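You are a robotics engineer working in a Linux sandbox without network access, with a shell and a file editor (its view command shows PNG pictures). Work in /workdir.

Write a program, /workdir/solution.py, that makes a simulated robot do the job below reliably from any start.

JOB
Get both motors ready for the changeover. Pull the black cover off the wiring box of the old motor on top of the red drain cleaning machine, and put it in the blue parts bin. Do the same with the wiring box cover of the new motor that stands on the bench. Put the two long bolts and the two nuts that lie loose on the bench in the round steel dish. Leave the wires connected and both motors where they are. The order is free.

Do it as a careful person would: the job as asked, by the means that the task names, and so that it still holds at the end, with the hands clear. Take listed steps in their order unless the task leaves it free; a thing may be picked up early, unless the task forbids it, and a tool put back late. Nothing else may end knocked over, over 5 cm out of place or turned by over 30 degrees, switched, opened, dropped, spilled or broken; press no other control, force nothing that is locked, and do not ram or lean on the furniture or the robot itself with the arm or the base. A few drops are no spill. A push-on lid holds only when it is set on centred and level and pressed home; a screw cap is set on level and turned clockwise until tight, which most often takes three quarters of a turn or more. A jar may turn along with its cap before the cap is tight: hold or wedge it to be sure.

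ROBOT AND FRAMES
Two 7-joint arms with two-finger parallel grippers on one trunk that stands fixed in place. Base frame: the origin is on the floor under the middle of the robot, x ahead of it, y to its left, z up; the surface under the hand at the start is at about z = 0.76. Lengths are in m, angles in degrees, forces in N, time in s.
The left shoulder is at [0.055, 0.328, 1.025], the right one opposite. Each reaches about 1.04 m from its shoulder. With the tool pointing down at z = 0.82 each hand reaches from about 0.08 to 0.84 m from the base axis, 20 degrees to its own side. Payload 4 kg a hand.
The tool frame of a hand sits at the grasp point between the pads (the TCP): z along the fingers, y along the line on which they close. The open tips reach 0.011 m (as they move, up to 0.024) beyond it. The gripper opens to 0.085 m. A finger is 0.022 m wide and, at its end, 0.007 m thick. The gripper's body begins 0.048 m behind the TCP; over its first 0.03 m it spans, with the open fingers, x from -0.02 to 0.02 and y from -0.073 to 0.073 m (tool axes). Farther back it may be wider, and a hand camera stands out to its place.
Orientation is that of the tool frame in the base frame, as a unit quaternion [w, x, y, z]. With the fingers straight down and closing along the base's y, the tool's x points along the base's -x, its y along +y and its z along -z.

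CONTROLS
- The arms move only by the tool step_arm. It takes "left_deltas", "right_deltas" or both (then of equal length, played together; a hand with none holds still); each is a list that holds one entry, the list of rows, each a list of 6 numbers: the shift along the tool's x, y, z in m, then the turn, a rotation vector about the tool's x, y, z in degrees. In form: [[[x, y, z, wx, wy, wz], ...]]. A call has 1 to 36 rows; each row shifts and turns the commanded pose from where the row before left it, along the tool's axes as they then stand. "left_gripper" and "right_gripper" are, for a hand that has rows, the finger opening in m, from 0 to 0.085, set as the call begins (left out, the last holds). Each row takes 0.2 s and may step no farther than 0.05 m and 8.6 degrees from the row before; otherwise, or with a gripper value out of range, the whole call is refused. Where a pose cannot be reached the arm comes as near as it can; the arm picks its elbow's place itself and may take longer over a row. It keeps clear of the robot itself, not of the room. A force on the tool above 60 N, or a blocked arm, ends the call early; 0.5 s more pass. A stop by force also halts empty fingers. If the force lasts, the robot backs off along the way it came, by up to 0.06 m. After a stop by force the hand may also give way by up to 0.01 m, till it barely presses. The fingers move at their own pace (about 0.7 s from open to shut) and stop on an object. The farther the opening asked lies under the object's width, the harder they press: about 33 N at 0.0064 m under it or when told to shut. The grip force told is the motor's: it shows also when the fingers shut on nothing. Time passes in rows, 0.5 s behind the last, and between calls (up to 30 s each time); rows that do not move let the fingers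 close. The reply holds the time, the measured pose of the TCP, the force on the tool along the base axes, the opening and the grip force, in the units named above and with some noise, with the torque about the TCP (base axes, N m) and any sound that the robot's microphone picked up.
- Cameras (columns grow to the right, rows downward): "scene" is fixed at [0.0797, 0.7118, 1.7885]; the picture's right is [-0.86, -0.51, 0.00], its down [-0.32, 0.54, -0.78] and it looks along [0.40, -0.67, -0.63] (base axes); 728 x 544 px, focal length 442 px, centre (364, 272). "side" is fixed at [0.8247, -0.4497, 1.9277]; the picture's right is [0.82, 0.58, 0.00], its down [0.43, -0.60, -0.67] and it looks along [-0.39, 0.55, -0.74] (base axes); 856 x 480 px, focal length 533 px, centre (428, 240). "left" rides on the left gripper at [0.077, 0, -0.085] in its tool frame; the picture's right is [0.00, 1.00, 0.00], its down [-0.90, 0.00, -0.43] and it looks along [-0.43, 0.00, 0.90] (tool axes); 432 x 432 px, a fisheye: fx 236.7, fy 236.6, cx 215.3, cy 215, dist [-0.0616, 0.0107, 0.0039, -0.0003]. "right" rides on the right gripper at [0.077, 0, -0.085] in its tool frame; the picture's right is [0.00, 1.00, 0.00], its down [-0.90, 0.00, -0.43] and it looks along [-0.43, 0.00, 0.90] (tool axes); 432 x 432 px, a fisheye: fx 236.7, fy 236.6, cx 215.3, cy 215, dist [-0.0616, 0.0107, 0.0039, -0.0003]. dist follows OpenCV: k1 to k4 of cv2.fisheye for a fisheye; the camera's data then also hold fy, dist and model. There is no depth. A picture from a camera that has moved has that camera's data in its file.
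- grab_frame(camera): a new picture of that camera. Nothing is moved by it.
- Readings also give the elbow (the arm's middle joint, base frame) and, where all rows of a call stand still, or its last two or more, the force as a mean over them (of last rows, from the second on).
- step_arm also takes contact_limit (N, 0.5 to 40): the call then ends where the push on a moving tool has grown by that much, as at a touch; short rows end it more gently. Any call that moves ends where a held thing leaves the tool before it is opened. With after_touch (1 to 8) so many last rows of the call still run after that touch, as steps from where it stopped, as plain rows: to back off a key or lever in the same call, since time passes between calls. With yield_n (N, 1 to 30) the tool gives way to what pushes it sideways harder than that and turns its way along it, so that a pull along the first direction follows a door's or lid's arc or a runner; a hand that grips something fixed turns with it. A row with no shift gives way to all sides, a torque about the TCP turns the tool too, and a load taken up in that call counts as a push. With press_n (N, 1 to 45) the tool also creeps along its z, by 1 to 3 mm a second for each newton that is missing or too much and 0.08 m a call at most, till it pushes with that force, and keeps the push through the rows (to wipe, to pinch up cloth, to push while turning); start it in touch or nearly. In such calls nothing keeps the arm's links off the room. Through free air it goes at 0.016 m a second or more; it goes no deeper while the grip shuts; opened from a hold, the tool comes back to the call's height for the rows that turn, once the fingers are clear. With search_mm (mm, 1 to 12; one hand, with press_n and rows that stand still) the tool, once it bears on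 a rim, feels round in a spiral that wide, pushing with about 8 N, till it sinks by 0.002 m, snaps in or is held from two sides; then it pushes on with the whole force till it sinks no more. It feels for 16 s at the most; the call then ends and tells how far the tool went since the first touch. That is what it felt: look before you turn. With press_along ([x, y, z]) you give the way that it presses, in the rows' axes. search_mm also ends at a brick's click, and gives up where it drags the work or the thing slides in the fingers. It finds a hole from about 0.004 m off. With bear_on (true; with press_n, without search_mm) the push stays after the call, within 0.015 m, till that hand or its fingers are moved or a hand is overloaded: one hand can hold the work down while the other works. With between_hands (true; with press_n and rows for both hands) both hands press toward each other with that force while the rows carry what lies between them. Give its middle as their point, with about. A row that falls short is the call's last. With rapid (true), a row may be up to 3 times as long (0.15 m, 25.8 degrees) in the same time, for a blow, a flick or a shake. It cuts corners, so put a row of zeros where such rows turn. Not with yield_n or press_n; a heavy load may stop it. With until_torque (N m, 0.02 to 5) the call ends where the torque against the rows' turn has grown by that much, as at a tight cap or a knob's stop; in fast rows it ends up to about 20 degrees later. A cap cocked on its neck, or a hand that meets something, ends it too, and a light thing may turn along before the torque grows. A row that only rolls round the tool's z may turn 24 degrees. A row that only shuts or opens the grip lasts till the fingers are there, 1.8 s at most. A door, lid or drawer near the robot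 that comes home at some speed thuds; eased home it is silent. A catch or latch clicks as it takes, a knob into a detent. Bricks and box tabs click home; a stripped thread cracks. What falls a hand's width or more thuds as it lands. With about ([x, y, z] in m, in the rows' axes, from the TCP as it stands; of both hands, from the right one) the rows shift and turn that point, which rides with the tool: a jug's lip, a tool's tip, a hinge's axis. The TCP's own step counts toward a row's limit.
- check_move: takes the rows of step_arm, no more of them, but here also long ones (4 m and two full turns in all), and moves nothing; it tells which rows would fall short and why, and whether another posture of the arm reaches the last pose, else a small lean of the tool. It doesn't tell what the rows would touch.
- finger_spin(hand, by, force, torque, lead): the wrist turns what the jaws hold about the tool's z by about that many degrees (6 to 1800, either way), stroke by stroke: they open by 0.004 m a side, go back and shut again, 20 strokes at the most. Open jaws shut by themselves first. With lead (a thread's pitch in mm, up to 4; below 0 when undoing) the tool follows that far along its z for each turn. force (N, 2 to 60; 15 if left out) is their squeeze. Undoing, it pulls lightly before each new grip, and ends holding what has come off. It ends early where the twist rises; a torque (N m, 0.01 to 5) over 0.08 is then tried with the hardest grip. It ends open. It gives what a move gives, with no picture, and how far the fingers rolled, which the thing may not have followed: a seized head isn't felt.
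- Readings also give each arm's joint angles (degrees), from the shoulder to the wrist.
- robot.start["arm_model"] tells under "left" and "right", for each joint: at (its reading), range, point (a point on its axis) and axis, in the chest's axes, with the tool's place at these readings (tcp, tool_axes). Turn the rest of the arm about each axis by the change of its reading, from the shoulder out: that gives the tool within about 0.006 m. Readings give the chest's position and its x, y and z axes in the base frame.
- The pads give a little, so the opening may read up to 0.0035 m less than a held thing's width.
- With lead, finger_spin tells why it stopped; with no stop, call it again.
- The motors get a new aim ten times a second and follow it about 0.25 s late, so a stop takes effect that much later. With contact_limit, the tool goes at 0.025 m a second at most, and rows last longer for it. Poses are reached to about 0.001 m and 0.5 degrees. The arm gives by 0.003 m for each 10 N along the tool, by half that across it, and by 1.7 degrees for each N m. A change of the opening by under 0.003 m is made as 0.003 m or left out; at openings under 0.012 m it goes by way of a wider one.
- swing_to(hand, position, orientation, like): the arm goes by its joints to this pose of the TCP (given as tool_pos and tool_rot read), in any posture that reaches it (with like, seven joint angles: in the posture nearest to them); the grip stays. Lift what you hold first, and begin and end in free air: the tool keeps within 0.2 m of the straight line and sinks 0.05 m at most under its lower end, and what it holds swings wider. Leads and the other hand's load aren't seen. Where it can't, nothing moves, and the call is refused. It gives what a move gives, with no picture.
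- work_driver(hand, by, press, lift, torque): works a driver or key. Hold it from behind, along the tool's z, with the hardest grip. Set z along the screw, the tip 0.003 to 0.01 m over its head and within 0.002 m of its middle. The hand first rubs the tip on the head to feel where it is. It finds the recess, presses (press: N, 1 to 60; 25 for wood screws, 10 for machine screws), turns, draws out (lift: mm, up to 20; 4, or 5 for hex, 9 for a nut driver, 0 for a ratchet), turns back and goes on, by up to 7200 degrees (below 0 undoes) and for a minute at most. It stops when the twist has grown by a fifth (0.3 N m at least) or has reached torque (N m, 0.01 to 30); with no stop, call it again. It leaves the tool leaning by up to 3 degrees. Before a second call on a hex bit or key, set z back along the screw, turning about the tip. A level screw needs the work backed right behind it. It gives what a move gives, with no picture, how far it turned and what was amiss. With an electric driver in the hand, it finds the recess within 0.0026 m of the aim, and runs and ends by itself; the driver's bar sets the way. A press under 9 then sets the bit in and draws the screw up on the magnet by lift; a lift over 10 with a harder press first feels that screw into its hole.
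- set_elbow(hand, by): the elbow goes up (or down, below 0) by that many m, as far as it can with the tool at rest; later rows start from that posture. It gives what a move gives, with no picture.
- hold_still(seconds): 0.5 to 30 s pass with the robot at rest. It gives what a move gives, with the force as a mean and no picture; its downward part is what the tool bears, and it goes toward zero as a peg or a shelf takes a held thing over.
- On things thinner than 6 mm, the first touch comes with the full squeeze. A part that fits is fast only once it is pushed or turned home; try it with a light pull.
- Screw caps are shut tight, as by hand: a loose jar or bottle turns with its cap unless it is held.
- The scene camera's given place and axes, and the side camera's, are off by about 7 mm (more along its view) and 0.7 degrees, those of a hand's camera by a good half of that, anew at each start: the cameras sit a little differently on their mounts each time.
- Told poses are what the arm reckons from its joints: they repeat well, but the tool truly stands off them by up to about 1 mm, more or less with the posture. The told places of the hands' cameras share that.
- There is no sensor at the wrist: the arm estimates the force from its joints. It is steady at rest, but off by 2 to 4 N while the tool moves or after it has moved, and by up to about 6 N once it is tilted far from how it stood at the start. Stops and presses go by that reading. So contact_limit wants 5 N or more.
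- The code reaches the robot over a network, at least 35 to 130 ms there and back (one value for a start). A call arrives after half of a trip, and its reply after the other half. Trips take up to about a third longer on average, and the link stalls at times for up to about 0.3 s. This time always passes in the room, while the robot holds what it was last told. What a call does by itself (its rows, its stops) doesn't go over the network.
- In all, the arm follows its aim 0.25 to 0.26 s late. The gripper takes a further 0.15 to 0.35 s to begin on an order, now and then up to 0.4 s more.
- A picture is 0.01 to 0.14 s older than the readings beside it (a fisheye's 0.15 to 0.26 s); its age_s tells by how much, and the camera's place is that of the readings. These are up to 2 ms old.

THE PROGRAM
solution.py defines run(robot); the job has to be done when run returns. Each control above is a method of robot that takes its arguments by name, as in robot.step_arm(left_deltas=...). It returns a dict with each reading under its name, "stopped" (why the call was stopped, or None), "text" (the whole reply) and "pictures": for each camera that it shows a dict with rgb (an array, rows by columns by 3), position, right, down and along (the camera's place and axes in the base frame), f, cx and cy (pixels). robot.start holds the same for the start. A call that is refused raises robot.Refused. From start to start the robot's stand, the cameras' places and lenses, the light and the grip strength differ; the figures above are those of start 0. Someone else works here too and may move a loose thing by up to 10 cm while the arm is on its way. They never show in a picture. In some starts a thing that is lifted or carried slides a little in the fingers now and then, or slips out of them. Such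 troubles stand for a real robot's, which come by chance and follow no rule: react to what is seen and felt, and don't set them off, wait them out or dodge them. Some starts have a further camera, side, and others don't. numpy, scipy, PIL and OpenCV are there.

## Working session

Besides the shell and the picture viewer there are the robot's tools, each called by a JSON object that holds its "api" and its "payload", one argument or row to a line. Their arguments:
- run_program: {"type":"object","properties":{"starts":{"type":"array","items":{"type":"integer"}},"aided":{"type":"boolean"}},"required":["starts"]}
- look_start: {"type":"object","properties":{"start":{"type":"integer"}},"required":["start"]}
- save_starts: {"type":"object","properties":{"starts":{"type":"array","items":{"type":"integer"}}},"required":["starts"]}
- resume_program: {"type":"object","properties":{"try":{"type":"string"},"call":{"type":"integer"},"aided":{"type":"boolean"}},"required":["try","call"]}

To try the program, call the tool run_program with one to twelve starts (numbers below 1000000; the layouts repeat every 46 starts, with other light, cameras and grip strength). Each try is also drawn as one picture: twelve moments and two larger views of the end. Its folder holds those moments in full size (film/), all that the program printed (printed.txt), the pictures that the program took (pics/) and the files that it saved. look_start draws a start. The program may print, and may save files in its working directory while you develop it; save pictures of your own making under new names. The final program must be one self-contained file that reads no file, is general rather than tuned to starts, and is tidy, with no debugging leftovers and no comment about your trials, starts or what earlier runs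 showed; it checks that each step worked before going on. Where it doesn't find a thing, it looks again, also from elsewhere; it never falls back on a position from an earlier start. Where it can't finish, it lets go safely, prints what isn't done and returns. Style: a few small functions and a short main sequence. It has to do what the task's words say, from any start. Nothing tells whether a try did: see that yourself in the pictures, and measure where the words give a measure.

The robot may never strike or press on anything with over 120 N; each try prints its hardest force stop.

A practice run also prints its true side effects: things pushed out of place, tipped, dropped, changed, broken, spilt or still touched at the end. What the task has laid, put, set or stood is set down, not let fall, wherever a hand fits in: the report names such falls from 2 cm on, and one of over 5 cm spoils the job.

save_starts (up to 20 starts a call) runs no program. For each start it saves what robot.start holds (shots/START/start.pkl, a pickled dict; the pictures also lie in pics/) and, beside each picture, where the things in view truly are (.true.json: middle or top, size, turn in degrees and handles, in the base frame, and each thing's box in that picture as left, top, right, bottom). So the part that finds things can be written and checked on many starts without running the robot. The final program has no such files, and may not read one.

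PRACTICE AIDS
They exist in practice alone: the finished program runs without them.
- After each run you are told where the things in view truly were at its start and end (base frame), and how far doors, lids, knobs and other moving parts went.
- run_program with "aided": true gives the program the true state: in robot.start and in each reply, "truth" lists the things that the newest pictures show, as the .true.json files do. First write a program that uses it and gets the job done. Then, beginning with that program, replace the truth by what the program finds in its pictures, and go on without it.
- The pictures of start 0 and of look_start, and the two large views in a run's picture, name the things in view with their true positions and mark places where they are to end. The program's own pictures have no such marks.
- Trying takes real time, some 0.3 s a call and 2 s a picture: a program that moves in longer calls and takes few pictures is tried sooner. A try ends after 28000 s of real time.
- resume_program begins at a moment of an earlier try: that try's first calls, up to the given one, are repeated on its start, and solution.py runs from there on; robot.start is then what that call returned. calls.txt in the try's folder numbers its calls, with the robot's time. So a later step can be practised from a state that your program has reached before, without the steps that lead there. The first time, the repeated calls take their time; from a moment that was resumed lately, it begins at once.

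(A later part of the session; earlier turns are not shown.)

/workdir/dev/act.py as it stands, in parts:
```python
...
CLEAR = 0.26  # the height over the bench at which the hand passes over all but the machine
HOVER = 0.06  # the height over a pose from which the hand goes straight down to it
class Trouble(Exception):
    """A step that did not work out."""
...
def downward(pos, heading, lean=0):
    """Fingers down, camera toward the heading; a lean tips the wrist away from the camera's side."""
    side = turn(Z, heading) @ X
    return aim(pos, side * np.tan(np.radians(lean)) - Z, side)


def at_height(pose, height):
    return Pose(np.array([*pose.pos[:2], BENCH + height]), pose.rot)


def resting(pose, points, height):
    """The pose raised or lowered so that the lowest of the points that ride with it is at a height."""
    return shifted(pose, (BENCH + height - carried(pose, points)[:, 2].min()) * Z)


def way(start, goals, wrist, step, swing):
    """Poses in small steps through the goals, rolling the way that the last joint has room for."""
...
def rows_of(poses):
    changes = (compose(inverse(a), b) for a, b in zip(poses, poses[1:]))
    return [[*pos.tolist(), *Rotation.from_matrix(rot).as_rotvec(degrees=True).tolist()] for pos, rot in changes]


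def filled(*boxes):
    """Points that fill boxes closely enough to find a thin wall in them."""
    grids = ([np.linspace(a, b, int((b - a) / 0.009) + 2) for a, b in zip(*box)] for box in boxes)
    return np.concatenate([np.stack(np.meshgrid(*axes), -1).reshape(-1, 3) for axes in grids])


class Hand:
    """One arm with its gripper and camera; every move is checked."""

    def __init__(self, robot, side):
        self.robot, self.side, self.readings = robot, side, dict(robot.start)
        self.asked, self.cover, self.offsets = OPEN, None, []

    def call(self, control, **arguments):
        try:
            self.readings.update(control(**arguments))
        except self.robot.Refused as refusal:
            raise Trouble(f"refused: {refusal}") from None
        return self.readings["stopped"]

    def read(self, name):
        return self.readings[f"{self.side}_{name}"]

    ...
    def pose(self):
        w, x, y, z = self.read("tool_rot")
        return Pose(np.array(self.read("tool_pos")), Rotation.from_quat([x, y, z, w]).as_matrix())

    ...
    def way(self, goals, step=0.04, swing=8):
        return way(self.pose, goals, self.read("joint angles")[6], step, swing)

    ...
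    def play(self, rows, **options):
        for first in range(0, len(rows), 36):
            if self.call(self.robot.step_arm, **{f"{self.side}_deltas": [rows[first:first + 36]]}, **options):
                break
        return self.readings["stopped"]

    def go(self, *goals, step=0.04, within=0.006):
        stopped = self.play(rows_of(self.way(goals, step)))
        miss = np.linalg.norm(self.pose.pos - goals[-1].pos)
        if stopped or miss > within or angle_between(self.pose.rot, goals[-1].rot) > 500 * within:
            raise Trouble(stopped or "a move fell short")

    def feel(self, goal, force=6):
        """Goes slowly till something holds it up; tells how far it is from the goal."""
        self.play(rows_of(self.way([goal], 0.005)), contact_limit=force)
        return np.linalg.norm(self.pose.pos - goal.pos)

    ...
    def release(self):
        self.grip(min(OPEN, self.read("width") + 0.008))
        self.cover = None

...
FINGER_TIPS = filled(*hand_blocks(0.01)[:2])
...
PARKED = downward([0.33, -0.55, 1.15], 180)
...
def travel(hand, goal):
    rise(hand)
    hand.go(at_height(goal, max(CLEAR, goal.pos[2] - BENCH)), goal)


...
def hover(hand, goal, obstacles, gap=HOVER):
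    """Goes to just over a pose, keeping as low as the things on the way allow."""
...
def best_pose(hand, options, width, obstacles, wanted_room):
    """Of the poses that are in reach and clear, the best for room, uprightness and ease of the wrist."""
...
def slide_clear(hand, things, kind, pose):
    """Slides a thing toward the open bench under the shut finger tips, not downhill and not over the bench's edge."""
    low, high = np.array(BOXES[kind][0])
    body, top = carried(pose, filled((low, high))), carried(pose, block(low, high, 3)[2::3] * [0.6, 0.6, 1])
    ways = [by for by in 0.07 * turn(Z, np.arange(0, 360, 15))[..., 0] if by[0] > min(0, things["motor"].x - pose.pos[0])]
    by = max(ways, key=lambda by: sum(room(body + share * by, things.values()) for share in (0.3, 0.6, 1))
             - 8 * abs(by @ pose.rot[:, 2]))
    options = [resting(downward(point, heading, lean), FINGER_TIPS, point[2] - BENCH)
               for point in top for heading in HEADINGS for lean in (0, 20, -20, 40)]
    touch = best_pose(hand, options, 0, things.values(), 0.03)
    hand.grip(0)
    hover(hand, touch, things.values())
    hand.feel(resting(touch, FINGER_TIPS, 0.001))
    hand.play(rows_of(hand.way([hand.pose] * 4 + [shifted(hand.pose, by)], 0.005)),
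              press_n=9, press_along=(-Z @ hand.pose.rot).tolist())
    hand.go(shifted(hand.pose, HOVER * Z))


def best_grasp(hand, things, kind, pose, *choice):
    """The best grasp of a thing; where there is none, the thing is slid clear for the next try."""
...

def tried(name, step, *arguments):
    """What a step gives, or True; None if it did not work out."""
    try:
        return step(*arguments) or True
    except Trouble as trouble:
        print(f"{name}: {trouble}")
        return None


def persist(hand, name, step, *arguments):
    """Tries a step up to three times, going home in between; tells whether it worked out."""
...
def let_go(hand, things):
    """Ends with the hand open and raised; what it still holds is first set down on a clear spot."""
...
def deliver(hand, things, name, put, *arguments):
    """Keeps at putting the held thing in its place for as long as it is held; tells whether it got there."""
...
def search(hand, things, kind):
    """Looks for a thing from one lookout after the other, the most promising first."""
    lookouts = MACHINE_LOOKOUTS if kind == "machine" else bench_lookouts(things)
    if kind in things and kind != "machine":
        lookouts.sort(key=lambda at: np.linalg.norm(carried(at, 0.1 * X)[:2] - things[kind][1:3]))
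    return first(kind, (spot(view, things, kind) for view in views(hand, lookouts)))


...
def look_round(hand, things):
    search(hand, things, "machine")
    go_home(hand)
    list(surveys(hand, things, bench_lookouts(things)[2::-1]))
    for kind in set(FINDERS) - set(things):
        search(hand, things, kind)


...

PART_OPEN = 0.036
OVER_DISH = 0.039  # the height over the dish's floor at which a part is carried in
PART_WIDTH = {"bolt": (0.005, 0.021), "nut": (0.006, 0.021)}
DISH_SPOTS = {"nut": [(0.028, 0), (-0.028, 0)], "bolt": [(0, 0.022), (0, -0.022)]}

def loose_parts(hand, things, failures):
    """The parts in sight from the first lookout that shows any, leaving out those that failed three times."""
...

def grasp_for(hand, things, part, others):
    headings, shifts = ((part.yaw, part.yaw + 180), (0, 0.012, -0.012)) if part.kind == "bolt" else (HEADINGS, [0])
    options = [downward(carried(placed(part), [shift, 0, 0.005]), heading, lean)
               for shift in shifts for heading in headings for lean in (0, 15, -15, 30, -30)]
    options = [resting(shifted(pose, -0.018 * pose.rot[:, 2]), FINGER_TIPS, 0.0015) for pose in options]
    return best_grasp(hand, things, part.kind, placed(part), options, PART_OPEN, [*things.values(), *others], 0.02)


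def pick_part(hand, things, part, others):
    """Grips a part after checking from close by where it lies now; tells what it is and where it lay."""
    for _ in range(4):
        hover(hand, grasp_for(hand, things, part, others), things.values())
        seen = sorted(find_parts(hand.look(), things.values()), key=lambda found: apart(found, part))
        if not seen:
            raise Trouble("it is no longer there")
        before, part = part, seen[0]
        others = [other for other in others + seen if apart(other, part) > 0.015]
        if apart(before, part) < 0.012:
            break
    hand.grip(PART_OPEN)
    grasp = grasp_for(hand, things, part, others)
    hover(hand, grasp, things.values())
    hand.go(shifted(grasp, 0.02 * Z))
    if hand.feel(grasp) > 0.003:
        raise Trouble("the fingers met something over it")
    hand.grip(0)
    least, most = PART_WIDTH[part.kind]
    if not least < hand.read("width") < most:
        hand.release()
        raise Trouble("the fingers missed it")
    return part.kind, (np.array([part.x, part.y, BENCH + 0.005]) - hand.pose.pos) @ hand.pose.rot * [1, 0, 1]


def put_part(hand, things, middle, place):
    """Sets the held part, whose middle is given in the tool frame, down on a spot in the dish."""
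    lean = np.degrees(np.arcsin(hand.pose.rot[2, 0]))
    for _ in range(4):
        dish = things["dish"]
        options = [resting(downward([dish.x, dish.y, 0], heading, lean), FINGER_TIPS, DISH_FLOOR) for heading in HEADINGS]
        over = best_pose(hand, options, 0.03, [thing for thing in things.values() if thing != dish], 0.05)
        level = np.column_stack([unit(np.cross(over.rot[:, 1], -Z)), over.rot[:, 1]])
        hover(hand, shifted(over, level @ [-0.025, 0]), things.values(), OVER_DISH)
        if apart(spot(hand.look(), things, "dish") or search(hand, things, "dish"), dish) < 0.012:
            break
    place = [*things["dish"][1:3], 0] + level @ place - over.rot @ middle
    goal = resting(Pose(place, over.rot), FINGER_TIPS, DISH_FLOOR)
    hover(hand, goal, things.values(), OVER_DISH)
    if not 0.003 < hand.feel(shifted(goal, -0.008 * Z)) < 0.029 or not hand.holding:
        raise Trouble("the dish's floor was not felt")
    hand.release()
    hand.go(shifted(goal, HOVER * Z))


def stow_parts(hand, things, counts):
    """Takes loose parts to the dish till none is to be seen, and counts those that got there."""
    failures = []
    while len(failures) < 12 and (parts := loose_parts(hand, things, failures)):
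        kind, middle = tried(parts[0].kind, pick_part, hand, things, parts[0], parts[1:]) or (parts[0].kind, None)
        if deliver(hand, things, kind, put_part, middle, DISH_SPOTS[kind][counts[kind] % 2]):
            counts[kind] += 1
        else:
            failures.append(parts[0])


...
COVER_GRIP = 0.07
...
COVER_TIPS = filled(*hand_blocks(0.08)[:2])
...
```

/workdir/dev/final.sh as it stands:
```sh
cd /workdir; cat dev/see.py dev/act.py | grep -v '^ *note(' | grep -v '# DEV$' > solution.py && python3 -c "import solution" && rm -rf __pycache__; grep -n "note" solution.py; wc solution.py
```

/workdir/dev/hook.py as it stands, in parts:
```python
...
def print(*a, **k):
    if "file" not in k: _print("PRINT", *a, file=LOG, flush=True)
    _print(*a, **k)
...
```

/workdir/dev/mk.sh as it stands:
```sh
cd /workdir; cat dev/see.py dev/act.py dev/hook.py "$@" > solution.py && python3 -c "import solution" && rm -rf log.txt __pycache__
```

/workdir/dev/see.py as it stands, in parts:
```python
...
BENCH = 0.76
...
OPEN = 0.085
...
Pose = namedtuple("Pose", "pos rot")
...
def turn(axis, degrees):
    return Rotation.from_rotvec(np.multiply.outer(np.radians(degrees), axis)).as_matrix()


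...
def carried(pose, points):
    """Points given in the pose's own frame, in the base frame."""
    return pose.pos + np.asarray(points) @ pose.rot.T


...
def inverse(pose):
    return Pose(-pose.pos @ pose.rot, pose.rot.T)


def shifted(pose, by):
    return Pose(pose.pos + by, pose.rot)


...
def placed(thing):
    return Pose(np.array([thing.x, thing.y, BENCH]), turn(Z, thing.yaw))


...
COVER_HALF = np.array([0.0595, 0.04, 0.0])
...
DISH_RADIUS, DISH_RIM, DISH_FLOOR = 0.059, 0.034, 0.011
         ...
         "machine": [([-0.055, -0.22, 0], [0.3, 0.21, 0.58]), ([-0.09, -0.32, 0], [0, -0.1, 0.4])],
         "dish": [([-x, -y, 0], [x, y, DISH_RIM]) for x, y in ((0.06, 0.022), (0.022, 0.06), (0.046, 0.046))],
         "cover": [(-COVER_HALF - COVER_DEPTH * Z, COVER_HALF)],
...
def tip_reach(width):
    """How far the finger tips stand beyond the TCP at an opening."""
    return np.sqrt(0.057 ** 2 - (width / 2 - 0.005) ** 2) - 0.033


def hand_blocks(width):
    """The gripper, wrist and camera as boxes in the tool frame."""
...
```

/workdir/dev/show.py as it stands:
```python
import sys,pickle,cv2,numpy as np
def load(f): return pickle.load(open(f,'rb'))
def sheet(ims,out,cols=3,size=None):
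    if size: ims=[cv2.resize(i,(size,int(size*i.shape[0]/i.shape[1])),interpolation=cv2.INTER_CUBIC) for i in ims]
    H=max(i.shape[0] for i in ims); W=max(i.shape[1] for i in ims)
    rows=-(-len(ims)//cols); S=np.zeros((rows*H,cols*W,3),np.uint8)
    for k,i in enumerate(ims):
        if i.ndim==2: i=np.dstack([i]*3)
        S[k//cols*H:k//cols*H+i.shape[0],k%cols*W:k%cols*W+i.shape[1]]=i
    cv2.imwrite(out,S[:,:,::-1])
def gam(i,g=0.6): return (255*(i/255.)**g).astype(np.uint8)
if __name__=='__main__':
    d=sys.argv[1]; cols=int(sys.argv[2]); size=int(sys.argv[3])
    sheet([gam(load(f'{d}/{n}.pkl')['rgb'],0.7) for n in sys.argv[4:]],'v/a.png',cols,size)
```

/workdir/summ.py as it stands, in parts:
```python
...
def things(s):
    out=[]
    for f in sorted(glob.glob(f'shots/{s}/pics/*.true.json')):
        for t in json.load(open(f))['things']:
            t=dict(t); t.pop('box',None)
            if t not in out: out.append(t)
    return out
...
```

View /workdir/runs/027_start23/film.png

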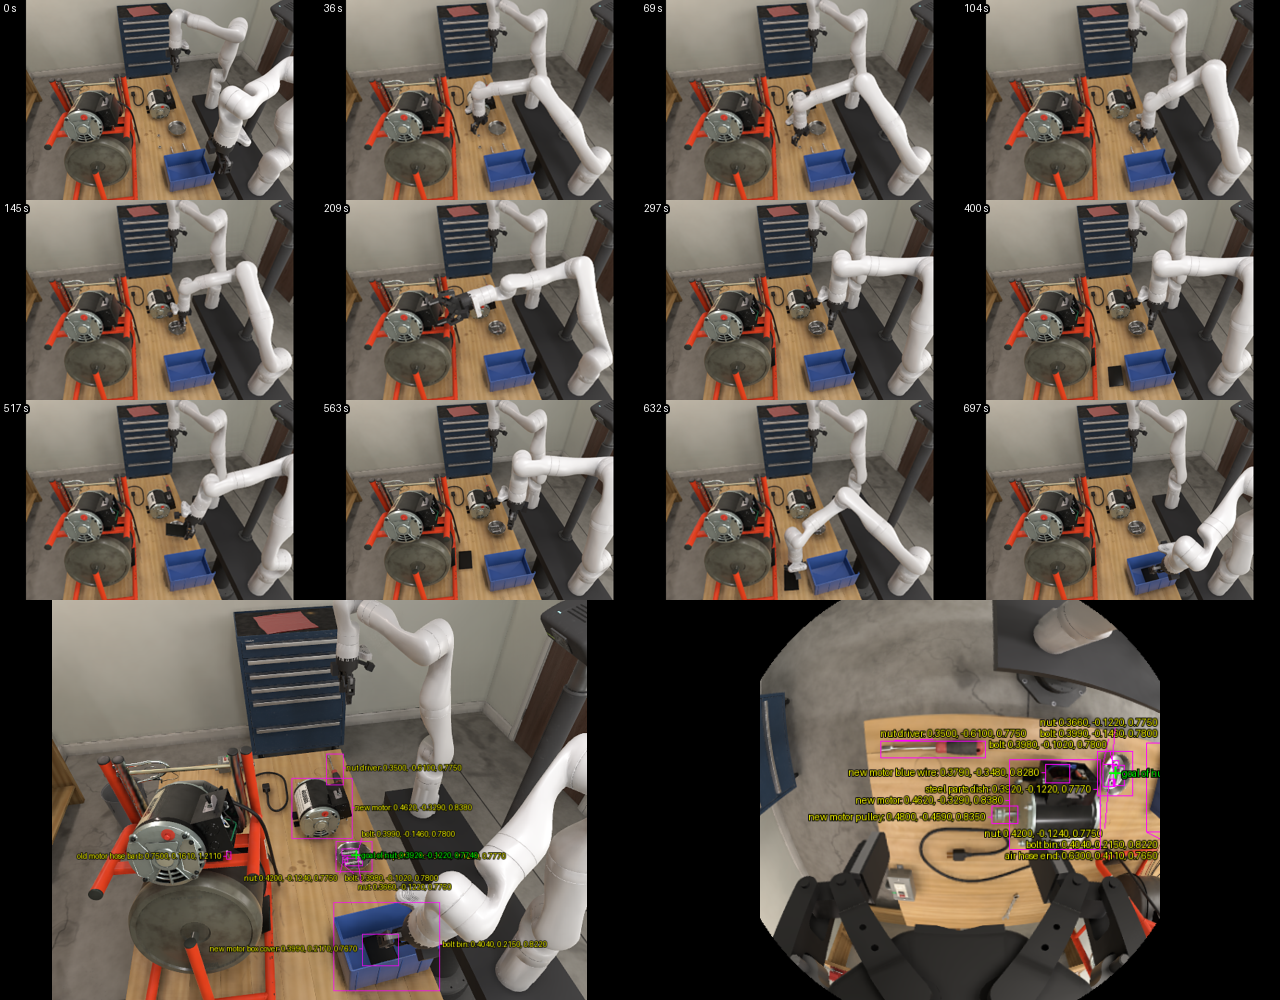

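```bash
cd /workdir; cat > dev/f5.py <<'EOF'
import glob,re,sys
for d in sorted(glob.glob('runs/01[4-9]*')+glob.glob('runs/02*')):
    try: L=open(d+'/log.txt').read().split('\n')
    except: continue
    st=int(d.split('start')[1])%46; lay=st%5 if st<30 else {30:1,31:2,34:2,32:3,35:3}.get(st,4)
    L=[l for l in L if re.match(r'[\d.]+ ',l)]
    for i,l in enumerate(L):
        if 'grip<take_cover<pull_cover' in l and float(re.search(r'\[(.*?)\]',l).group(1).split()[2])<1.1:
            for k in L[i+2:i+5]:
                if 'put_cover' in k and 'travel' in k:
                    j=L.index(k); q=lambda s:re.search(r'q \[(.*?)\]',s).group(1)
                    print('L%d'%lay,d[5:],'dt %.1f'%(float(k.split()[0])-float(L[j-1].split()[0])),re.search(r'\[(.*?)\]',L[j-1]).group(1),'|',q(L[j-1]),'->',q(k),'SLIP' if 'left the tool' in k else '')
                    break
EOF
python3 dev/f5.py | sort
```

```text
L0 023_start15 dt 4.8  0.4523 -0.2098  1.0265 |  66  36  12 123  -6 -60  76 ->   2   7  16 116 156 -64 -64 
L0 023_start20 dt 5.8  0.4501 -0.2114  1.0267 |  64  36  -3 118 147  59 -82 -> -61  14 -58 114 171 -60 -82 
L0 025_start25 dt 5.3  0.4531 -0.2123  1.0261 |  70  37  10 121 -20 -58  84 ->  -4   7  10 116 157 -64 -65 
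L1 015_start1 dt 0.7  0.3412 -0.2222  0.997  |  73  44 -22 112 116  81 -65 ->  73  41 -23 112 114  79 -62 
L1 018_start16 dt 0.8  0.3407 -0.2248  0.9981 |  71  46 -28 109 114  86 -61 ->  70  44 -29 109 112  84 -58 
L1 018_start21 dt 0.9  0.3414 -0.2226  0.9965 |  70  45 -28 110 114  84 -62 ->  70  42 -28 110 113  82 -59 
L1 023_start16 dt 5.2  0.5003 -0.1118  1.0272 |  64  33   3 124 140  60 -82 -> -50  20 -33 102 171 -68 -68 
L1 025_start26 dt 4.7  0.4997 -0.1088  1.0294 |  64  32  20 131  -5 -60  74 ->   0  18  33 104 152 -74 -46 
L2 016_start12 dt 0.9  0.3893 -0.2745  0.9991 |  91  46  11 100 108  56 -65 ->  91  43  11 100 106  55 -62 
L2 018_start17 dt 0.7  0.3921 -0.2729  0.9999 |  87  45   7 101 111  59 -65 ->  87  43   7 101 110  58 -62 
L2 023_start22 dt 2.8  0.5535 -0.1668  1.0284 |  62  38   3 108 132  50 -72 -> -33  12 -53 118 158 -19 -79 SLIP
L2 025_start27 dt 2.7  0.5527 -0.1601  1.0272 |  52  37   2 116 -15 -54  88 -> -38  27 -71 121  68   5  21 SLIP
L3 016_start8 dt 0.8  0.3398 -0.3209  0.9955 |  61  62 -52  91 129  96 -40 ->  60  60 -53  90 127  95 -38 
L3 018_start100 dt 0.7  0.3446 -0.3208  0.9975 |  74  51 -23  93 115  76 -53 ->  74  49 -23  92 114  76 -50 
L3 018_start13 dt 0.7  0.3425 -0.3239  0.997  |  70  52 -27  96 122  78 -54 ->  70  50 -29  95 121  77 -52 
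L3 018_start18 dt 0.8  0.3448 -0.3235  0.9976 |  68  53 -32  95 122  80 -51 ->  68  50 -32  94 121  79 -49 
L3 023_start23 dt 0.8  0.3415 -0.3584  0.885  |  60  86 -67  79 152 105 -31 ->  60  86 -67  79 152 105 -31 
L3 025_start23 dt 5.0  0.5028 -0.2123  1.0269 |  68  38  10 114 -27 -51  90 -> -62  45 -90 106  29  67  55 
L3 025_start28 dt 5.2  0.5    -0.2076  1.0275 |  69  37  15 116 -20 -51  83 -> -63  46 -91 107  30  67  54 
L4 018_start14 dt 0.9  0.3407 -0.2691  0.9979 |  71  48 -27 103 116  80 -58 ->  71  45 -28 102 115  79 -55 
L4 018_start19 dt 0.7  0.3443 -0.2723  0.9982 |  72  49 -26 101 116  82 -57 ->  71  47 -27 101 115  81 -55 
L4 023_start19 dt 5.2  0.5028 -0.1613  1.0303 |  68  36   6 116 135  55 -78 -> -46  19 -37 105 170 -64 -75 
L4 025_start24 dt 5.2  0.5    -0.1615  1.0293 |  69  35  16 122 -21 -54  82 ->  -2  15  20 106 154 -69 -57 
```

```bash
cd /workdir; grep -n "" runs/025_start27/calls.txt | sed -n 175,200p | cut -c1-150; cat > dev/x6.py <<'EOF'

def run(robot):
    hand = Hand(robot, "left"); hand.asked = COVER_GRIP
    print(hand.pose.pos, hand.read("width"), hand.read("joint angles"))
    lookout = downward([0.47, 0.25 + 0.09 * -np.sign(hand.pose.rot[1, 0]), BENCH + 0.22], np.copysign(90, hand.pose.rot[1, 0]), 20)
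    rows = rows_of(hand.way([at_height(lookout, CLEAR), lookout]))
    for row in rows:
        t = hand.readings["clock"]
        r = hand.play([row])
        print(round(hand.readings["clock"] - t, 1), hand.pose.pos.round(3), hand.pose.rot[:, 2].round(2), hand.read("width"), np.round(hand.read("joint angles")).astype(int), hand.read("wrist_force"), r or "")
EOF
sh dev/mk.sh dev/x6.py
```

```text
175:175 274.3 s step_arm
176:176 277.0 s step_arm
177:177 278.8 s step_arm
178:178 282.4 s step_arm
179:179 289.7 s swing_to
180:180 292.4 s step_arm
181:181 293.4 s hold_still
182:182 293.4 s grab_frame
183:183 296.0 s step_arm
184:184 297.0 s hold_still
185:185 297.1 s grab_frame
186:186 300.4 s step_arm
187:187 301.5 s hold_still
188:188 301.5 s grab_frame
189:189 302.3 s check_move
190:190 310.0 s step_arm
191:191 310.8 s step_arm
192:192 311.8 s hold_still
193:193 311.9 s grab_frame
194:194 313.1 s step_arm
195:195 314.1 s hold_still
196:196 314.2 s grab_frame
197:197 315.6 s step_arm
198:198 317.3 s step_arm
199:199 319.6 s step_arm
200:200 320.9 s step_arm
```

{"api": "resume_program", "payload": {
  "try": "025_start27",
  "call": 175,
  "aided": true
}}

```text
start 27: the program ran to its end; ended at 288 s after 15 calls; force stops 0; side effects: spare cover is still touched; picture: runs/028_start27/film.png
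truly, at the start (base frame, m): bolt bin top [0.47, 0.25, 0.764], turned -90.0 degrees; bolt middle [0.43, 0.07, 0.769], turned -90.0 degrees; steel parts dish middle [0.44, -0.07, 0.777], turned -90.0 degrees; bolt middle [0.51, 0.08, 0.769], turned -90.0 degrees; nut middle [0.58, 0.04, 0.764], turned -90.0 degrees; nut middle [0.57, -0.05, 0.764], turned -90.0 degrees; new motor direction switch middle [0.454, -0.27, 0.909], turned to -0.0 degrees (shut -24.0, open 24.0); new motor box cover middle [0.418, -0.275, 0.862], turned -90.0 degrees; new motor reset button middle [0.516, -0.186, 0.885], slid to -0.0 (shut 0.0, open 0.003); new motor middle [0.512, -0.279, 0.838], turned -90.0 degrees; new motor pulley middle [0.53, -0.409, 0.835], turned to 0.0 degrees (shut 0.0, open 360.0); bolt bin middle [0.47, 0.25, 0.822], turned -90.0 degrees; nut driver middle [0.4, -0.56, 0.775], turned -90.0 degrees
truly, at the end (base frame, m): bolt bin top [0.47, 0.25, 0.764], turned -90.0 degrees; bolt middle [0.46, -0.083, 0.78], turned 44.0 degrees; steel parts dish middle [0.44, -0.07, 0.777], turned -90.0 degrees; bolt middle [0.427, -0.054, 0.78], turned 43.0 degrees; nut middle [0.42, -0.091, 0.775], turned -14.0 degrees; nut middle [0.46, -0.051, 0.775], turned -14.0 degrees; new motor box cover middle [0.468, 0.376, 0.974], turned -90.0 degrees; bolt bin middle [0.47, 0.25, 0.822], turned -90.0 degrees; old motor box cover middle [0.471, 0.248, 0.767], turned -89.0 degrees; air hose end middle [0.68, 0.461, 0.765], turned 103.0 degrees; long nose pliers middle [0.458, 0.628, 0.766], turned -90.0 degrees; pliers handle middle [0.485, 0.655, 0.766], turned to 0.0 degrees (shut 0.0, open 28.0); nut driver middle [0.4, -0.56, 0.775], turned -90.0 degrees; new motor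 direction switch middle [0.454, -0.27, 0.909], turned to 0.0 degrees (shut -24.0, open 24.0); new motor pulley middle [0.53, -0.409, 0.835], turned to -0.0 degrees (shut 0.0, open 360.0); new motor blue wire middle [0.429, -0.298, 0.828]
truly, parts that move: new motor direction switch turns from -24 (shut) to 24 (open) degrees: -0 at the start, -0 to -0 on the way, 0 at the end; new motor reset button slides from 0 (shut) to 3 (open) mm: -0 at the start, -0 to -0 on the way, -0 at the end; new motor pulley turns from 0 (shut) to 360 (open) degrees: 0 at the start, 0 to 0 on the way, -0 at the end; old motor direction switch turns from -24 (shut) to 24 (open) degrees: 0 at the start, 0 to 0 on the way, 0 at the end; pliers handle turns from 0 (shut) to 28 (open) degrees: 0 at the start, 0 to 0 on the way, 0 at the end; folding handle turns from 0 (shut) to 180 (open) degrees: -0 at the start, -0 to -0 on the way, -0 at the end; guard clip bar turns from 0 (shut) to 0 (open) degrees: -0 at the start, -0 to -0 on the way, -0 at the end; cable drum turns from 0 (shut) to 360 (open) degrees: -0 at the start, -0 to -0 on the way, 0 at the end
[ 0.5527 -0.1602  1.0269] 0.0801 [51.8, 37.1, 2.1, 116.4, -15.2, -54.2, 88.0]
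0.8 [ 0.546 -0.121  1.026] [ 0.75 -0.61 -0.25] 0.0801 [ 46  32   1 121  -9 -48  83] [0.4, -0.1, -0.4] 
0.9 [ 0.539 -0.082  1.025] [ 0.72 -0.61 -0.34] 0.0801 [ 40  26  -2 124  -1 -40  77] [-0.5, -0.7, -0.8] 
0.8 [ 0.533 -0.044  1.024] [ 0.67 -0.61 -0.42] 0.0801 [ 30  22  -6 126  10 -33  68] [-0.3, 1.5, -0.5] 
1.0 [ 0.527 -0.006  1.024] [ 0.62 -0.61 -0.5 ] 0.0801 [ 16  18 -14 125  27 -23  53] [1.4, 0.1, -1.0] 
1.1 [0.52  0.033 1.024] [ 0.57 -0.59 -0.57] 0.0801 [ -8  17 -36 124  47 -14  36] [0.5, 1.5, -2.2] 
1.4 [0.514 0.071 1.023] [ 0.51 -0.58 -0.64] 0.0801 [-40  29 -74 121  70   6  20] [-0.4, 0.1, -1.9] 
0.9 [0.507 0.11  1.022] [ 0.45 -0.56 -0.7 ] 0.0801 [-49  39 -89 118  57  23  35] [0.6, 0.0, -1.6] 
0.8 [0.5   0.147 1.022] [ 0.38 -0.53 -0.76] 0.0801 [-54  45 -95 115  50  36  42] [-0.7, -1.0, -0.6] 
0.9 [0.495 0.186 1.022] [ 0.3  -0.51 -0.81] 0.0801 [-57  49 -98 110  44  47  48] [-0.3, 0.1, -2.0] 
0.9 [0.487 0.224 1.021] [ 0.23 -0.46 -0.85] 0.0801 [-59  50 -99 106  40  56  51] [-0.9, 0.1, -1.8] 
0.9 [0.481 0.263 1.02 ] [ 0.15 -0.43 -0.89] 0.0801 [-60  51 -98 101  37  66  54] [-0.6, -0.5, -1.1] 
0.7 [0.474 0.301 1.019] [ 0.08 -0.39 -0.92] 0.0801 [-61  52 -97  97  36  74  56] [1.0, -2.0, -1.5] 
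0.8 [0.468 0.34  1.019] [ 0.   -0.34 -0.94] 0.0801 [-61  52 -94  92  34  81  58] [0.1, -1.2, -1.6] 
0.7 [0.468 0.339 0.999] [ 0.   -0.34 -0.94] 0.0801 [-61  53 -93  94  36  79  57] [-1.4, -0.6, -0.1] 
0.8 [0.468 0.34  0.978] [ 0.   -0.34 -0.94] 0.0801 [-61  54 -92  96  37  76  57] [-0.7, 0.2, 0.3]
```

```bash
cd /workdir; cat > dev/x6.py <<'EOF'

def run(robot):
    hand = Hand(robot, "left"); hand.asked = COVER_GRIP
    lookout = downward([0.47, 0.25 + 0.09 * -np.sign(hand.pose.rot[1, 0]), BENCH + 0.22], np.copysign(90, hand.pose.rot[1, 0]), 20)
    hand.call(robot.hold_still, seconds=4)
    for goal in ([shifted(hand.pose, [-0.1, 0, 0.1]), hand.pose], [at_height(lookout, CLEAR), lookout]):
        t = hand.readings["clock"]
        r = hand.play(rows_of(hand.way(goal)))
        print(round(hand.readings["clock"] - t, 1), hand.pose.pos.round(3), hand.pose.rot[:, 2].round(2), hand.read("width"), np.round(hand.read("joint angles")).astype(int), hand.read("wrist_force"), r or "")
EOF
sh dev/mk.sh dev/x6.py
```

```text
(no output)
```

{"api": "resume_program", "payload": {
  "try": "025_start27",
  "call": 175,
  "aided": true
}}

```text
start 27: the program ran to its end; ended at 286 s after 3 calls; force stops 0; side effects: spare cover is still touched; picture: runs/029_start27/film.png
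truly, at the start (base frame, m): bolt bin top [0.47, 0.25, 0.764], turned -90.0 degrees; bolt middle [0.43, 0.07, 0.769], turned -90.0 degrees; steel parts dish middle [0.44, -0.07, 0.777], turned -90.0 degrees; bolt middle [0.51, 0.08, 0.769], turned -90.0 degrees; nut middle [0.58, 0.04, 0.764], turned -90.0 degrees; nut middle [0.57, -0.05, 0.764], turned -90.0 degrees; new motor direction switch middle [0.454, -0.27, 0.909], turned to -0.0 degrees (shut -24.0, open 24.0); new motor box cover middle [0.418, -0.275, 0.862], turned -90.0 degrees; new motor reset button middle [0.516, -0.186, 0.885], slid to -0.0 (shut 0.0, open 0.003); new motor middle [0.512, -0.279, 0.838], turned -90.0 degrees; new motor pulley middle [0.53, -0.409, 0.835], turned to 0.0 degrees (shut 0.0, open 360.0); bolt bin middle [0.47, 0.25, 0.822], turned -90.0 degrees; nut driver middle [0.4, -0.56, 0.775], turned -90.0 degrees
truly, at the end (base frame, m): bolt bin top [0.47, 0.25, 0.764], turned -90.0 degrees; bolt middle [0.46, -0.083, 0.78], turned 44.0 degrees; steel parts dish middle [0.44, -0.07, 0.777], turned -90.0 degrees; bolt middle [0.427, -0.054, 0.78], turned 43.0 degrees; nut middle [0.42, -0.091, 0.775], turned -14.0 degrees; nut middle [0.46, -0.051, 0.775], turned -14.0 degrees; new motor box cover middle [0.469, 0.374, 0.984], turned -90.0 degrees; bolt bin middle [0.47, 0.25, 0.822], turned -90.0 degrees; old motor box cover middle [0.471, 0.248, 0.767], turned -89.0 degrees; air hose end middle [0.68, 0.461, 0.765], turned 103.0 degrees; long nose pliers middle [0.458, 0.628, 0.766], turned -90.0 degrees; pliers handle middle [0.485, 0.655, 0.766], turned to 0.0 degrees (shut 0.0, open 28.0); nut driver middle [0.4, -0.56, 0.775], turned -90.0 degrees; new motor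 pulley middle [0.53, -0.409, 0.835], turned to -0.0 degrees (shut 0.0, open 360.0); new motor blue wire middle [0.429, -0.298, 0.828]; red meter lead middle [0.843, 0.396, 0.762]
truly, parts that move: new motor direction switch turns from -24 (shut) to 24 (open) degrees: -0 at the start, -0 to -0 on the way, -0 at the end; new motor reset button slides from 0 (shut) to 3 (open) mm: -0 at the start, -0 to -0 on the way, -0 at the end; new motor pulley turns from 0 (shut) to 360 (open) degrees: 0 at the start, 0 to 0 on the way, -0 at the end; new motor hose barb turns from 0 (shut) to 3 (open) degrees: -0 at the start, -0 to -0 on the way, -0 at the end; folding handle turns from 0 (shut) to 180 (open) degrees: -0 at the start, -0 to -0 on the way, -0 at the end; guard clip bar turns from 0 (shut) to 0 (open) degrees: -0 at the start, -0 to -0 on the way, -0 at the end; pliers handle turns from 0 (shut) to 28 (open) degrees: 0 at the start, 0 to 0 on the way, 0 at the end
2.1 [ 0.553 -0.16   1.026] [ 0.78 -0.6  -0.17] 0.0801 [ 53  37   3 117 -15 -54  87] [-0.2, 0.3, -2.1] 
4.8 [0.469 0.339 0.981] [ 0.   -0.34 -0.94] 0.0801 [-61  51 -88  96  34  74  60] [-0.1, -1.3, -1.1]
```

```bash
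cd /workdir; cat > dev/x6.py <<'EOF'

def state(hand, what):
    hand.call(hand.robot.grab_frame, camera="scene")
    t = [t for t in hand.readings.get("truth") or [] if t["name"] == "new motor box cover"]
    rel = carried(inverse(hand.pose), t[0]["centre"]).round(3) if t else None
    print(what, hand.readings["clock"], hand.pose.pos.round(3), rel, hand.read("width"), np.round(hand.read("joint angles")).astype(int), hand.readings["stopped"] or "")

def run(robot):
    hand = Hand(robot, "left"); hand.asked = COVER_GRIP
    start = hand.pose
    lookout = downward([0.47, 0.34, BENCH + 0.22], -90, 20)
    state(hand, "begin")
    for i in range(2):
        hand.play([[0.045, 0, 0, 0, 8, 0], [-0.045, 0, 0, 0, -8, 0]] * 3); state(hand, "shake")
    for i in range(3):
        hand.play(rows_of(hand.way([at_height(lookout, CLEAR)]))); state(hand, "there")
        hand.play(rows_of(hand.way([start]))); state(hand, "back")
EOF
sh dev/mk.sh dev/x6.py
```

```text
(no output)
```

{"api": "resume_program", "payload": {
  "try": "025_start27",
  "call": 175,
  "aided": true
}}

```text
start 27: the program ran to its end; ended at 301 s after 17 calls; force stops 0; side effects: spare cover is still touched; picture: runs/030_start27/film.png
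truly, at the start (base frame, m): bolt bin top [0.47, 0.25, 0.764], turned -90.0 degrees; bolt middle [0.43, 0.07, 0.769], turned -90.0 degrees; steel parts dish middle [0.44, -0.07, 0.777], turned -90.0 degrees; bolt middle [0.51, 0.08, 0.769], turned -90.0 degrees; nut middle [0.58, 0.04, 0.764], turned -90.0 degrees; nut middle [0.57, -0.05, 0.764], turned -90.0 degrees; new motor direction switch middle [0.454, -0.27, 0.909], turned to -0.0 degrees (shut -24.0, open 24.0); new motor box cover middle [0.418, -0.275, 0.862], turned -90.0 degrees; new motor reset button middle [0.516, -0.186, 0.885], slid to -0.0 (shut 0.0, open 0.003); new motor middle [0.512, -0.279, 0.838], turned -90.0 degrees; new motor pulley middle [0.53, -0.409, 0.835], turned to 0.0 degrees (shut 0.0, open 360.0); bolt bin middle [0.47, 0.25, 0.822], turned -90.0 degrees; nut driver middle [0.4, -0.56, 0.775], turned -90.0 degrees
truly, at the end (base frame, m): bolt bin top [0.47, 0.25, 0.764], turned -90.0 degrees; bolt middle [0.46, -0.083, 0.78], turned 44.0 degrees; steel parts dish middle [0.44, -0.07, 0.777], turned -90.0 degrees; bolt middle [0.427, -0.054, 0.78], turned 43.0 degrees; nut middle [0.42, -0.091, 0.775], turned -14.0 degrees; nut middle [0.46, -0.051, 0.775], turned -14.0 degrees; new motor box cover middle [0.567, -0.126, 1.024], turned -97.0 degrees; new motor middle [0.512, -0.279, 0.838], turned -90.0 degrees; machine cord middle [0.717, -0.249, 0.846]; new motor hose barb middle [0.426, -0.233, 0.801], turned to -0.0 degrees (shut 0.0, open 3.0); new motor blue wire middle [0.429, -0.298, 0.828]; new motor pulley middle [0.53, -0.409, 0.835], turned to -0.0 degrees (shut 0.0, open 360.0); folding handle middle [0.888, -0.024, 1.116], turned to -0.0 degrees (shut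 0.0, open 180.0); nut driver middle [0.4, -0.56, 0.775], turned -90.0 degrees; belt guard middle [0.884, 0.021, 1.178], turned -96.0 degrees; cord gland middle [0.803, 0.095, 1.245], turned -53.0 degrees
truly, parts that move: new motor direction switch turns from -24 (shut) to 24 (open) degrees: -0 at the start, -0 to -0 on the way, -0 at the end; new motor reset button slides from 0 (shut) to 3 (open) mm: -0 at the start, -0 to -0 on the way, -0 at the end; new motor pulley turns from 0 (shut) to 360 (open) degrees: 0 at the start, 0 to 0 on the way, -0 at the end; new motor hose barb turns from 0 (shut) to 3 (open) degrees: -0 at the start, -0 to -0 on the way, -0 at the end; folding handle turns from 0 (shut) to 180 (open) degrees: -0 at the start, -0 to -0 on the way, -0 at the end; guard clip bar turns from 0 (shut) to 0 (open) degrees: -0 at the start, -0 to -0 on the way, -0 at the end; pliers handle turns from 0 (shut) to 28 (open) degrees: 0 at the start, 0 to 0 on the way, 0 at the end
begin 274.3 [ 0.553 -0.16   1.027] [-0.031 -0.    -0.016] 0.0801 [ 52  37   2 116 -15 -54  88] 
shake 276.3 [ 0.566 -0.172  1.023] [-0.03  -0.001 -0.017] 0.0801 [ 52  39   3 113 -15 -53  88] 
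shake 278.2 [ 0.581 -0.184  1.021] [-0.031 -0.    -0.016] 0.0801 [ 52  40   3 110 -15 -51  88] 
there 282.4 [0.47  0.34  1.022] [-0.032 -0.001 -0.013] 0.0801 [-61  44 -85  91  26  77  67] 
back 286.2 [ 0.554 -0.16   1.025] [-0.032 -0.001 -0.014] 0.0801 [ 44  38  -9 116 -18 -56  96] 
there 290.0 [0.469 0.34  1.02 ] [-0.032 -0.001 -0.014] 0.0801 [-60  40 -79  91  21  76  72] 
back 293.6 [ 0.552 -0.16   1.027] [-0.032  0.    -0.013] 0.0801 [ 38  39 -18 116 -19 -58 102] 
there 297.1 [0.47 0.34 1.02] [-0.033 -0.    -0.013] 0.0801 [-59  36 -72  91  15  74  78] 
back 300.5 [ 0.556 -0.16   1.026] [-0.034 -0.    -0.011] 0.0801 [ 33  41 -25 115 -20 -60 107]
```

```bash
cd /workdir; python3 - <<'EOF'
import json,glob
f=sorted(glob.glob('shots/*/pics/*left*.true.json')+glob.glob('shots/*/*left*.true.json')+glob.glob('shots/*/pics/*scene*.true.json'))[:2]
for g in f:
    d=json.load(open(g))
    for t in (d if isinstance(d,list) else d.get('things',d.get('truth'))):
        if t['name'] in ('bolt','nut','steel parts dish'): print(t)
    break
EOF
python3 dev/show.py runs/027_start27 2 800 p018 p021
```

```text
{'name': 'bolt', 'centre': [0.33, 0.02, 0.769], 'size': [0.058, 0.02, 0.017], 'yaw': -90.0, 'tilt': 0, 'foot_top_z': [0.76, 0.777], 'box': [60, 134, 83, 147]}
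{'name': 'steel parts dish', 'centre': [0.34, -0.12, 0.777], 'size': [0.12, 0.117, 0.034], 'yaw': -90.0, 'tilt': 0, 'foot_top_z': [0.76, 0.794], 'box': [8, 124, 50, 182]}
{'name': 'bolt', 'centre': [0.41, 0.03, 0.769], 'size': [0.058, 0.02, 0.017], 'yaw': -90.0, 'tilt': 0, 'foot_top_z': [0.76, 0.777], 'box': [69, 170, 87, 180]}
{'name': 'nut', 'centre': [0.48, -0.01, 0.764], 'size': [0.019, 0.016, 0.008], 'yaw': -90.0, 'tilt': 0, 'foot_top_z': [0.76, 0.768], 'box': [69, 199, 76, 207]}
{'name': 'nut', 'centre': [0.47, -0.1, 0.764], 'size': [0.019, 0.016, 0.008], 'yaw': -90.0, 'tilt': 0, 'foot_top_z': [0.76, 0.768], 'box': [44, 197, 50, 204]}
```

View /workdir/v/a.png

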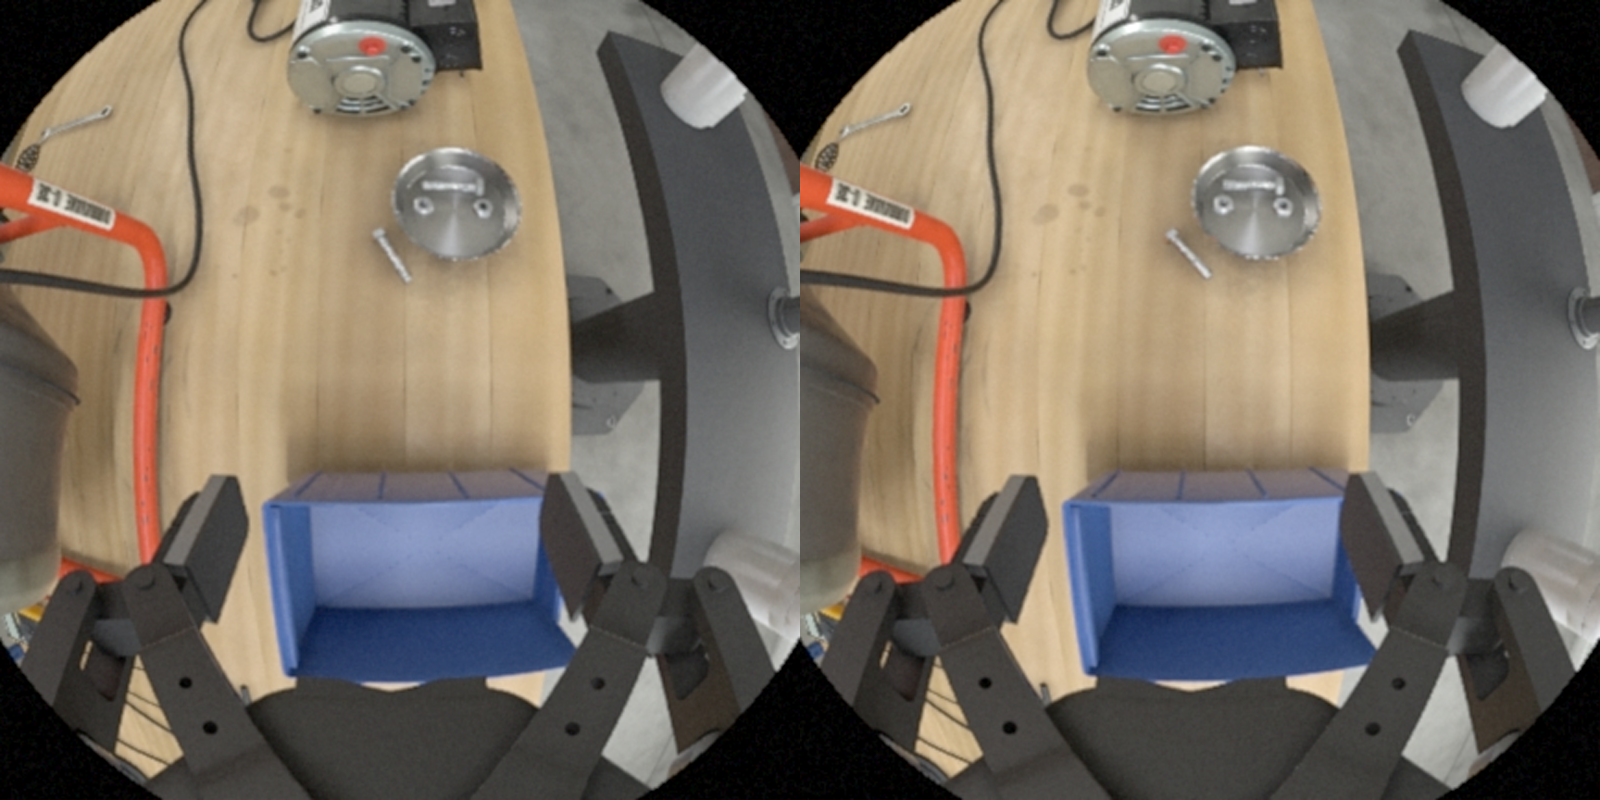

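```bash
cd /workdir; python3 - <<'EOF'
s=open('dev/see.py').read()
s=s.replace('''"dish": [([-x, -y, 0], [x, y, DISH_RIM]) for x, y in ((0.06, 0.022), (0.022, 0.06), (0.046, 0.046))],''',
'''"dish": [([-x, -y, 0], [x, y, DISH_RIM]) for x, y in 0.062 * turn(Z, np.arange(9, 90, 12))[:, :2, 0]],''')
open('dev/see.py','w').write(s)
s=open('dev/act.py').read()
s=s.replace('''PART_OPEN = 0.036
''','')
s=s.replace('''PART_WIDTH = {"bolt": (0.005, 0.021), "nut": (0.006, 0.021)}
''','''Grip = namedtuple("Grip", "opening width headings shift")
GRIPS = {"nut": [Grip(0.036, 0.013, range(0, 360, 45), 0.005)],
         "bolt": [Grip(0.036, 0.013, (0, 180), 0.012), Grip(OPEN, 0.058, (90, 270), 0.005)]}
''')
old=s[s.index("def grasp_for("):s.index("def pick_part(")]
new='''def grasp_for(hand, things, part, others):
    """A grip and a pose for it: across the part or, where no finger fits beside a bolt, on its two ends."""
    for grip in GRIPS[part.kind]:
        options = [downward(carried(placed(part), 0.005 * Z + turn(Z, heading) @ X * shift), part.yaw + heading, lean)
                   for shift in (0, grip.shift, -grip.shift) for heading in grip.headings for lean in (0, 15, -15, 30, -30)]
        options = [resting(shifted(pose, (0.006 - tip_reach(grip.width)) * pose.rot[:, 2]), tips(grip.width), 0.0015)
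                   for pose in options]
        if grasp := best_pose(hand, options, grip.opening + 0.004, [*things.values(), *others], 0.02):
            return grip, grasp
    slide_clear(hand, things, part.kind, placed(part))


'''
s=s.replace(old,new)
s=s.replace("hover(hand, grasp_for(hand, things, part, others), things.values())","hover(hand, grasp_for(hand, things, part, others)[1], things.values())")
s=s.replace('''    hand.grip(PART_OPEN)
    grasp = grasp_for(hand, things, part, others)
''','''    grip, grasp = grasp_for(hand, things, part, others)
    hand.grip(grip.opening)
''')
s=s.replace('''    least, most = PART_WIDTH[part.kind]
    if not least < hand.read("width") < most:
''','''    if abs(hand.read("width") - grip.width) > 0.008:
''')
open('dev/act.py','w').write(s)
EOF
grep -n "best_pose\|best_grasp\|FINGER_TIPS\|COVER_TIPS" dev/act.py
```

```text
141:FINGER_TIPS = filled(*hand_blocks(0.01)[:2])
176:def best_pose(hand, options, width, obstacles, wanted_room):
199:    options = [resting(downward(point, heading, lean), FINGER_TIPS, point[2] - BENCH)
201:    touch = best_pose(hand, options, 0, things.values(), 0.03)
204:    hand.feel(resting(touch, FINGER_TIPS, 0.001))
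210:def best_grasp(hand, things, kind, pose, *choice):
213:        return best_pose(hand, *choice)
243:        spot = best_pose(hand, spots, hand.read("width"), things.values(), 0.06)
354:        if grasp := best_pose(hand, options, grip.opening + 0.004, [*things.values(), *others], 0.02):
388:        options = [resting(downward([dish.x, dish.y, 0], heading, lean), FINGER_TIPS, DISH_FLOOR) for heading in HEADINGS]
389:        over = best_pose(hand, options, 0.03, [thing for thing in things.values() if thing != dish], 0.05)
395:    goal = resting(Pose(place, over.rot), FINGER_TIPS, DISH_FLOOR)
418:COVER_TIPS = filled(*hand_blocks(0.08)[:2])
425:    return max(grasp, resting(grasp, COVER_TIPS, 0.0005), key=lambda pose: pose.pos[2])
493:    grasp = best_grasp(hand, things, "cover", cover, options, OPEN, things.values(), 0.01)
```

```bash
cd /workdir; python3 - <<'EOF'
s=open('dev/act.py').read()
s=s.replace('''FINGER_TIPS = filled(*hand_blocks(0.01)[:2])
''','')
s=s.replace('''class Hand:
''','''def tips(width):
    return filled(*hand_blocks(width)[:2])


class Hand:
''')
s=s.replace('''COVER_TIPS = filled(*hand_blocks(0.08)[:2])
''','')
s=s.replace("resting(grasp, COVER_TIPS, 0.0005)","resting(grasp, tips(2 * COVER_HALF[1]), 0.0005)")
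s=s.replace("resting(downward(point, heading, lean), FINGER_TIPS,","resting(downward(point, heading, lean), tips(0),")
s=s.replace("resting(touch, FINGER_TIPS, 0.001)","resting(touch, tips(0), 0.001)")
s=s.replace('''    """Slides a thing toward the open bench under the shut finger tips, not downhill and not over the bench's edge."""''',
'''    """Ends a try at a thing that has no room round it, by sliding it toward the open bench under the finger tips."""''')
s=s.replace("* [0.6, 0.6, 1])","* [0.7, 0.7, 1])")
s=s.replace('''press_along=(-Z @ hand.pose.rot).tolist())
    hand.go(shifted(hand.pose, HOVER * Z))
''','''press_along=(-Z @ hand.pose.rot).tolist())
    raise Trouble("it had to be slid clear first")
''')
s=s.replace(s[s.index("def best_grasp("):s.index("def tried(")],'')
s=s.replace("if grasp := best_pose(hand, options, grip.opening + 0.004,","if grasp := tried(part.kind, best_pose, hand, options, grip.opening + 0.004,")
s=s.replace('''            return grip, grasp
    slide_clear(''','''            return grip, grasp
    return slide_clear(''')
s=s.replace('''    grasp = best_grasp(hand, things, "cover", cover, options, OPEN, things.values(), 0.01)
''','''    grasp = tried("cover", best_pose, hand, options, OPEN, things.values(), 0.01) or slide_clear(hand, things, "cover", cover)
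''')
s=s.replace('''    lean = np.degrees(np.arcsin(hand.pose.rot[2, 0]))
    for _ in range(4):''','''    lean, fingers = np.degrees(np.arcsin(hand.pose.rot[2, 0])), tips(hand.read("width"))
    for _ in range(4):''')
s=s.replace("heading, lean), FINGER_TIPS, DISH_FLOOR)","heading, lean), fingers, DISH_FLOOR)")
s=s.replace("goal = resting(Pose(place, over.rot), FINGER_TIPS, DISH_FLOOR)","goal = resting(Pose(place, over.rot), fingers, DISH_FLOOR)")
s=s.replace('''        if deliver(hand, things, kind, put_part, middle, DISH_SPOTS[kind][counts[kind] % 2]):''',
'''        place = DISH_SPOTS[kind][counts[kind] % 2] if hand.read("width") < 0.03 else (0, 0)
        if deliver(hand, things, kind, put_part, middle, place):''')
open('dev/act.py','w').write(s)
EOF
cat > dev/x7.py <<'EOF'

def where(hand):
    hand.call(hand.robot.grab_frame, camera="scene")
    return [(t["name"], t["centre"], t.get("yaw")) for t in hand.readings.get("truth") or [] if t["name"] in ("bolt", "nut")]

def misplace(hand, things, kind, at, tangent, rng, done):
    keep = GRIPS["bolt"]; GRIPS["bolt"] = keep[1:]
    parts = [p for p in loose_parts(hand, things, []) if p.kind == kind and all(np.hypot(p.x - x, p.y - y) > 0.03 for x, y in done)]
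    try: k, middle = pick_part(hand, things, parts[0], parts[1:])
    finally: GRIPS["bolt"] = keep
    options = [resting(downward([*at, 0], tangent + h, lean), tips(hand.read("width")), 0.002) for h in (90, -90) for lean in (0,)]
    goal = max(options, key=lambda p: p.rot[0, 0] - p.rot[1, 0] / 2)
    goal = shifted(goal, -(goal.rot @ middle) * [1, 1, 0])
    travel(hand, shifted(goal, 0.06 * Z)); miss = hand.feel(goal); hand.release(); hand.go(shifted(hand.pose, 0.06 * Z)); let_go(hand, things)
    done.append(at); print("PLACED", kind, np.round(at, 3), round(miss, 3))

def run(robot):
    tried("right arm", Hand(robot, "right").go, PARKED)
    hand, things = Hand(robot, "left"), {}
    look_round(hand, things)
    rng = np.random.default_rng(int(abs(robot.start["pictures"]["left"]["rgb"].sum())))
    d, b, done = things["dish"], things["bin"], []
    angles = rng.permutation([-50, 20, 85, 150]) + rng.uniform(-12, 12)
    for kind, a in zip(["bolt", "nut", "bolt", "nut"], angles):
        r = rng.uniform(0.069, 0.074)
        tried("misplace", misplace, hand, things, kind, (d.x + r * np.cos(np.radians(a)), d.y + r * np.sin(np.radians(a))), a + 90, rng, done)
        let_go(hand, things)
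    print(d, where(hand))
    counts = {"bolt": 0, "nut": 0}
    persist(hand, "parts", stow_parts, things, counts); print(counts)
EOF
sh dev/mk.sh dev/x7.py
```

```text
(no output)
```

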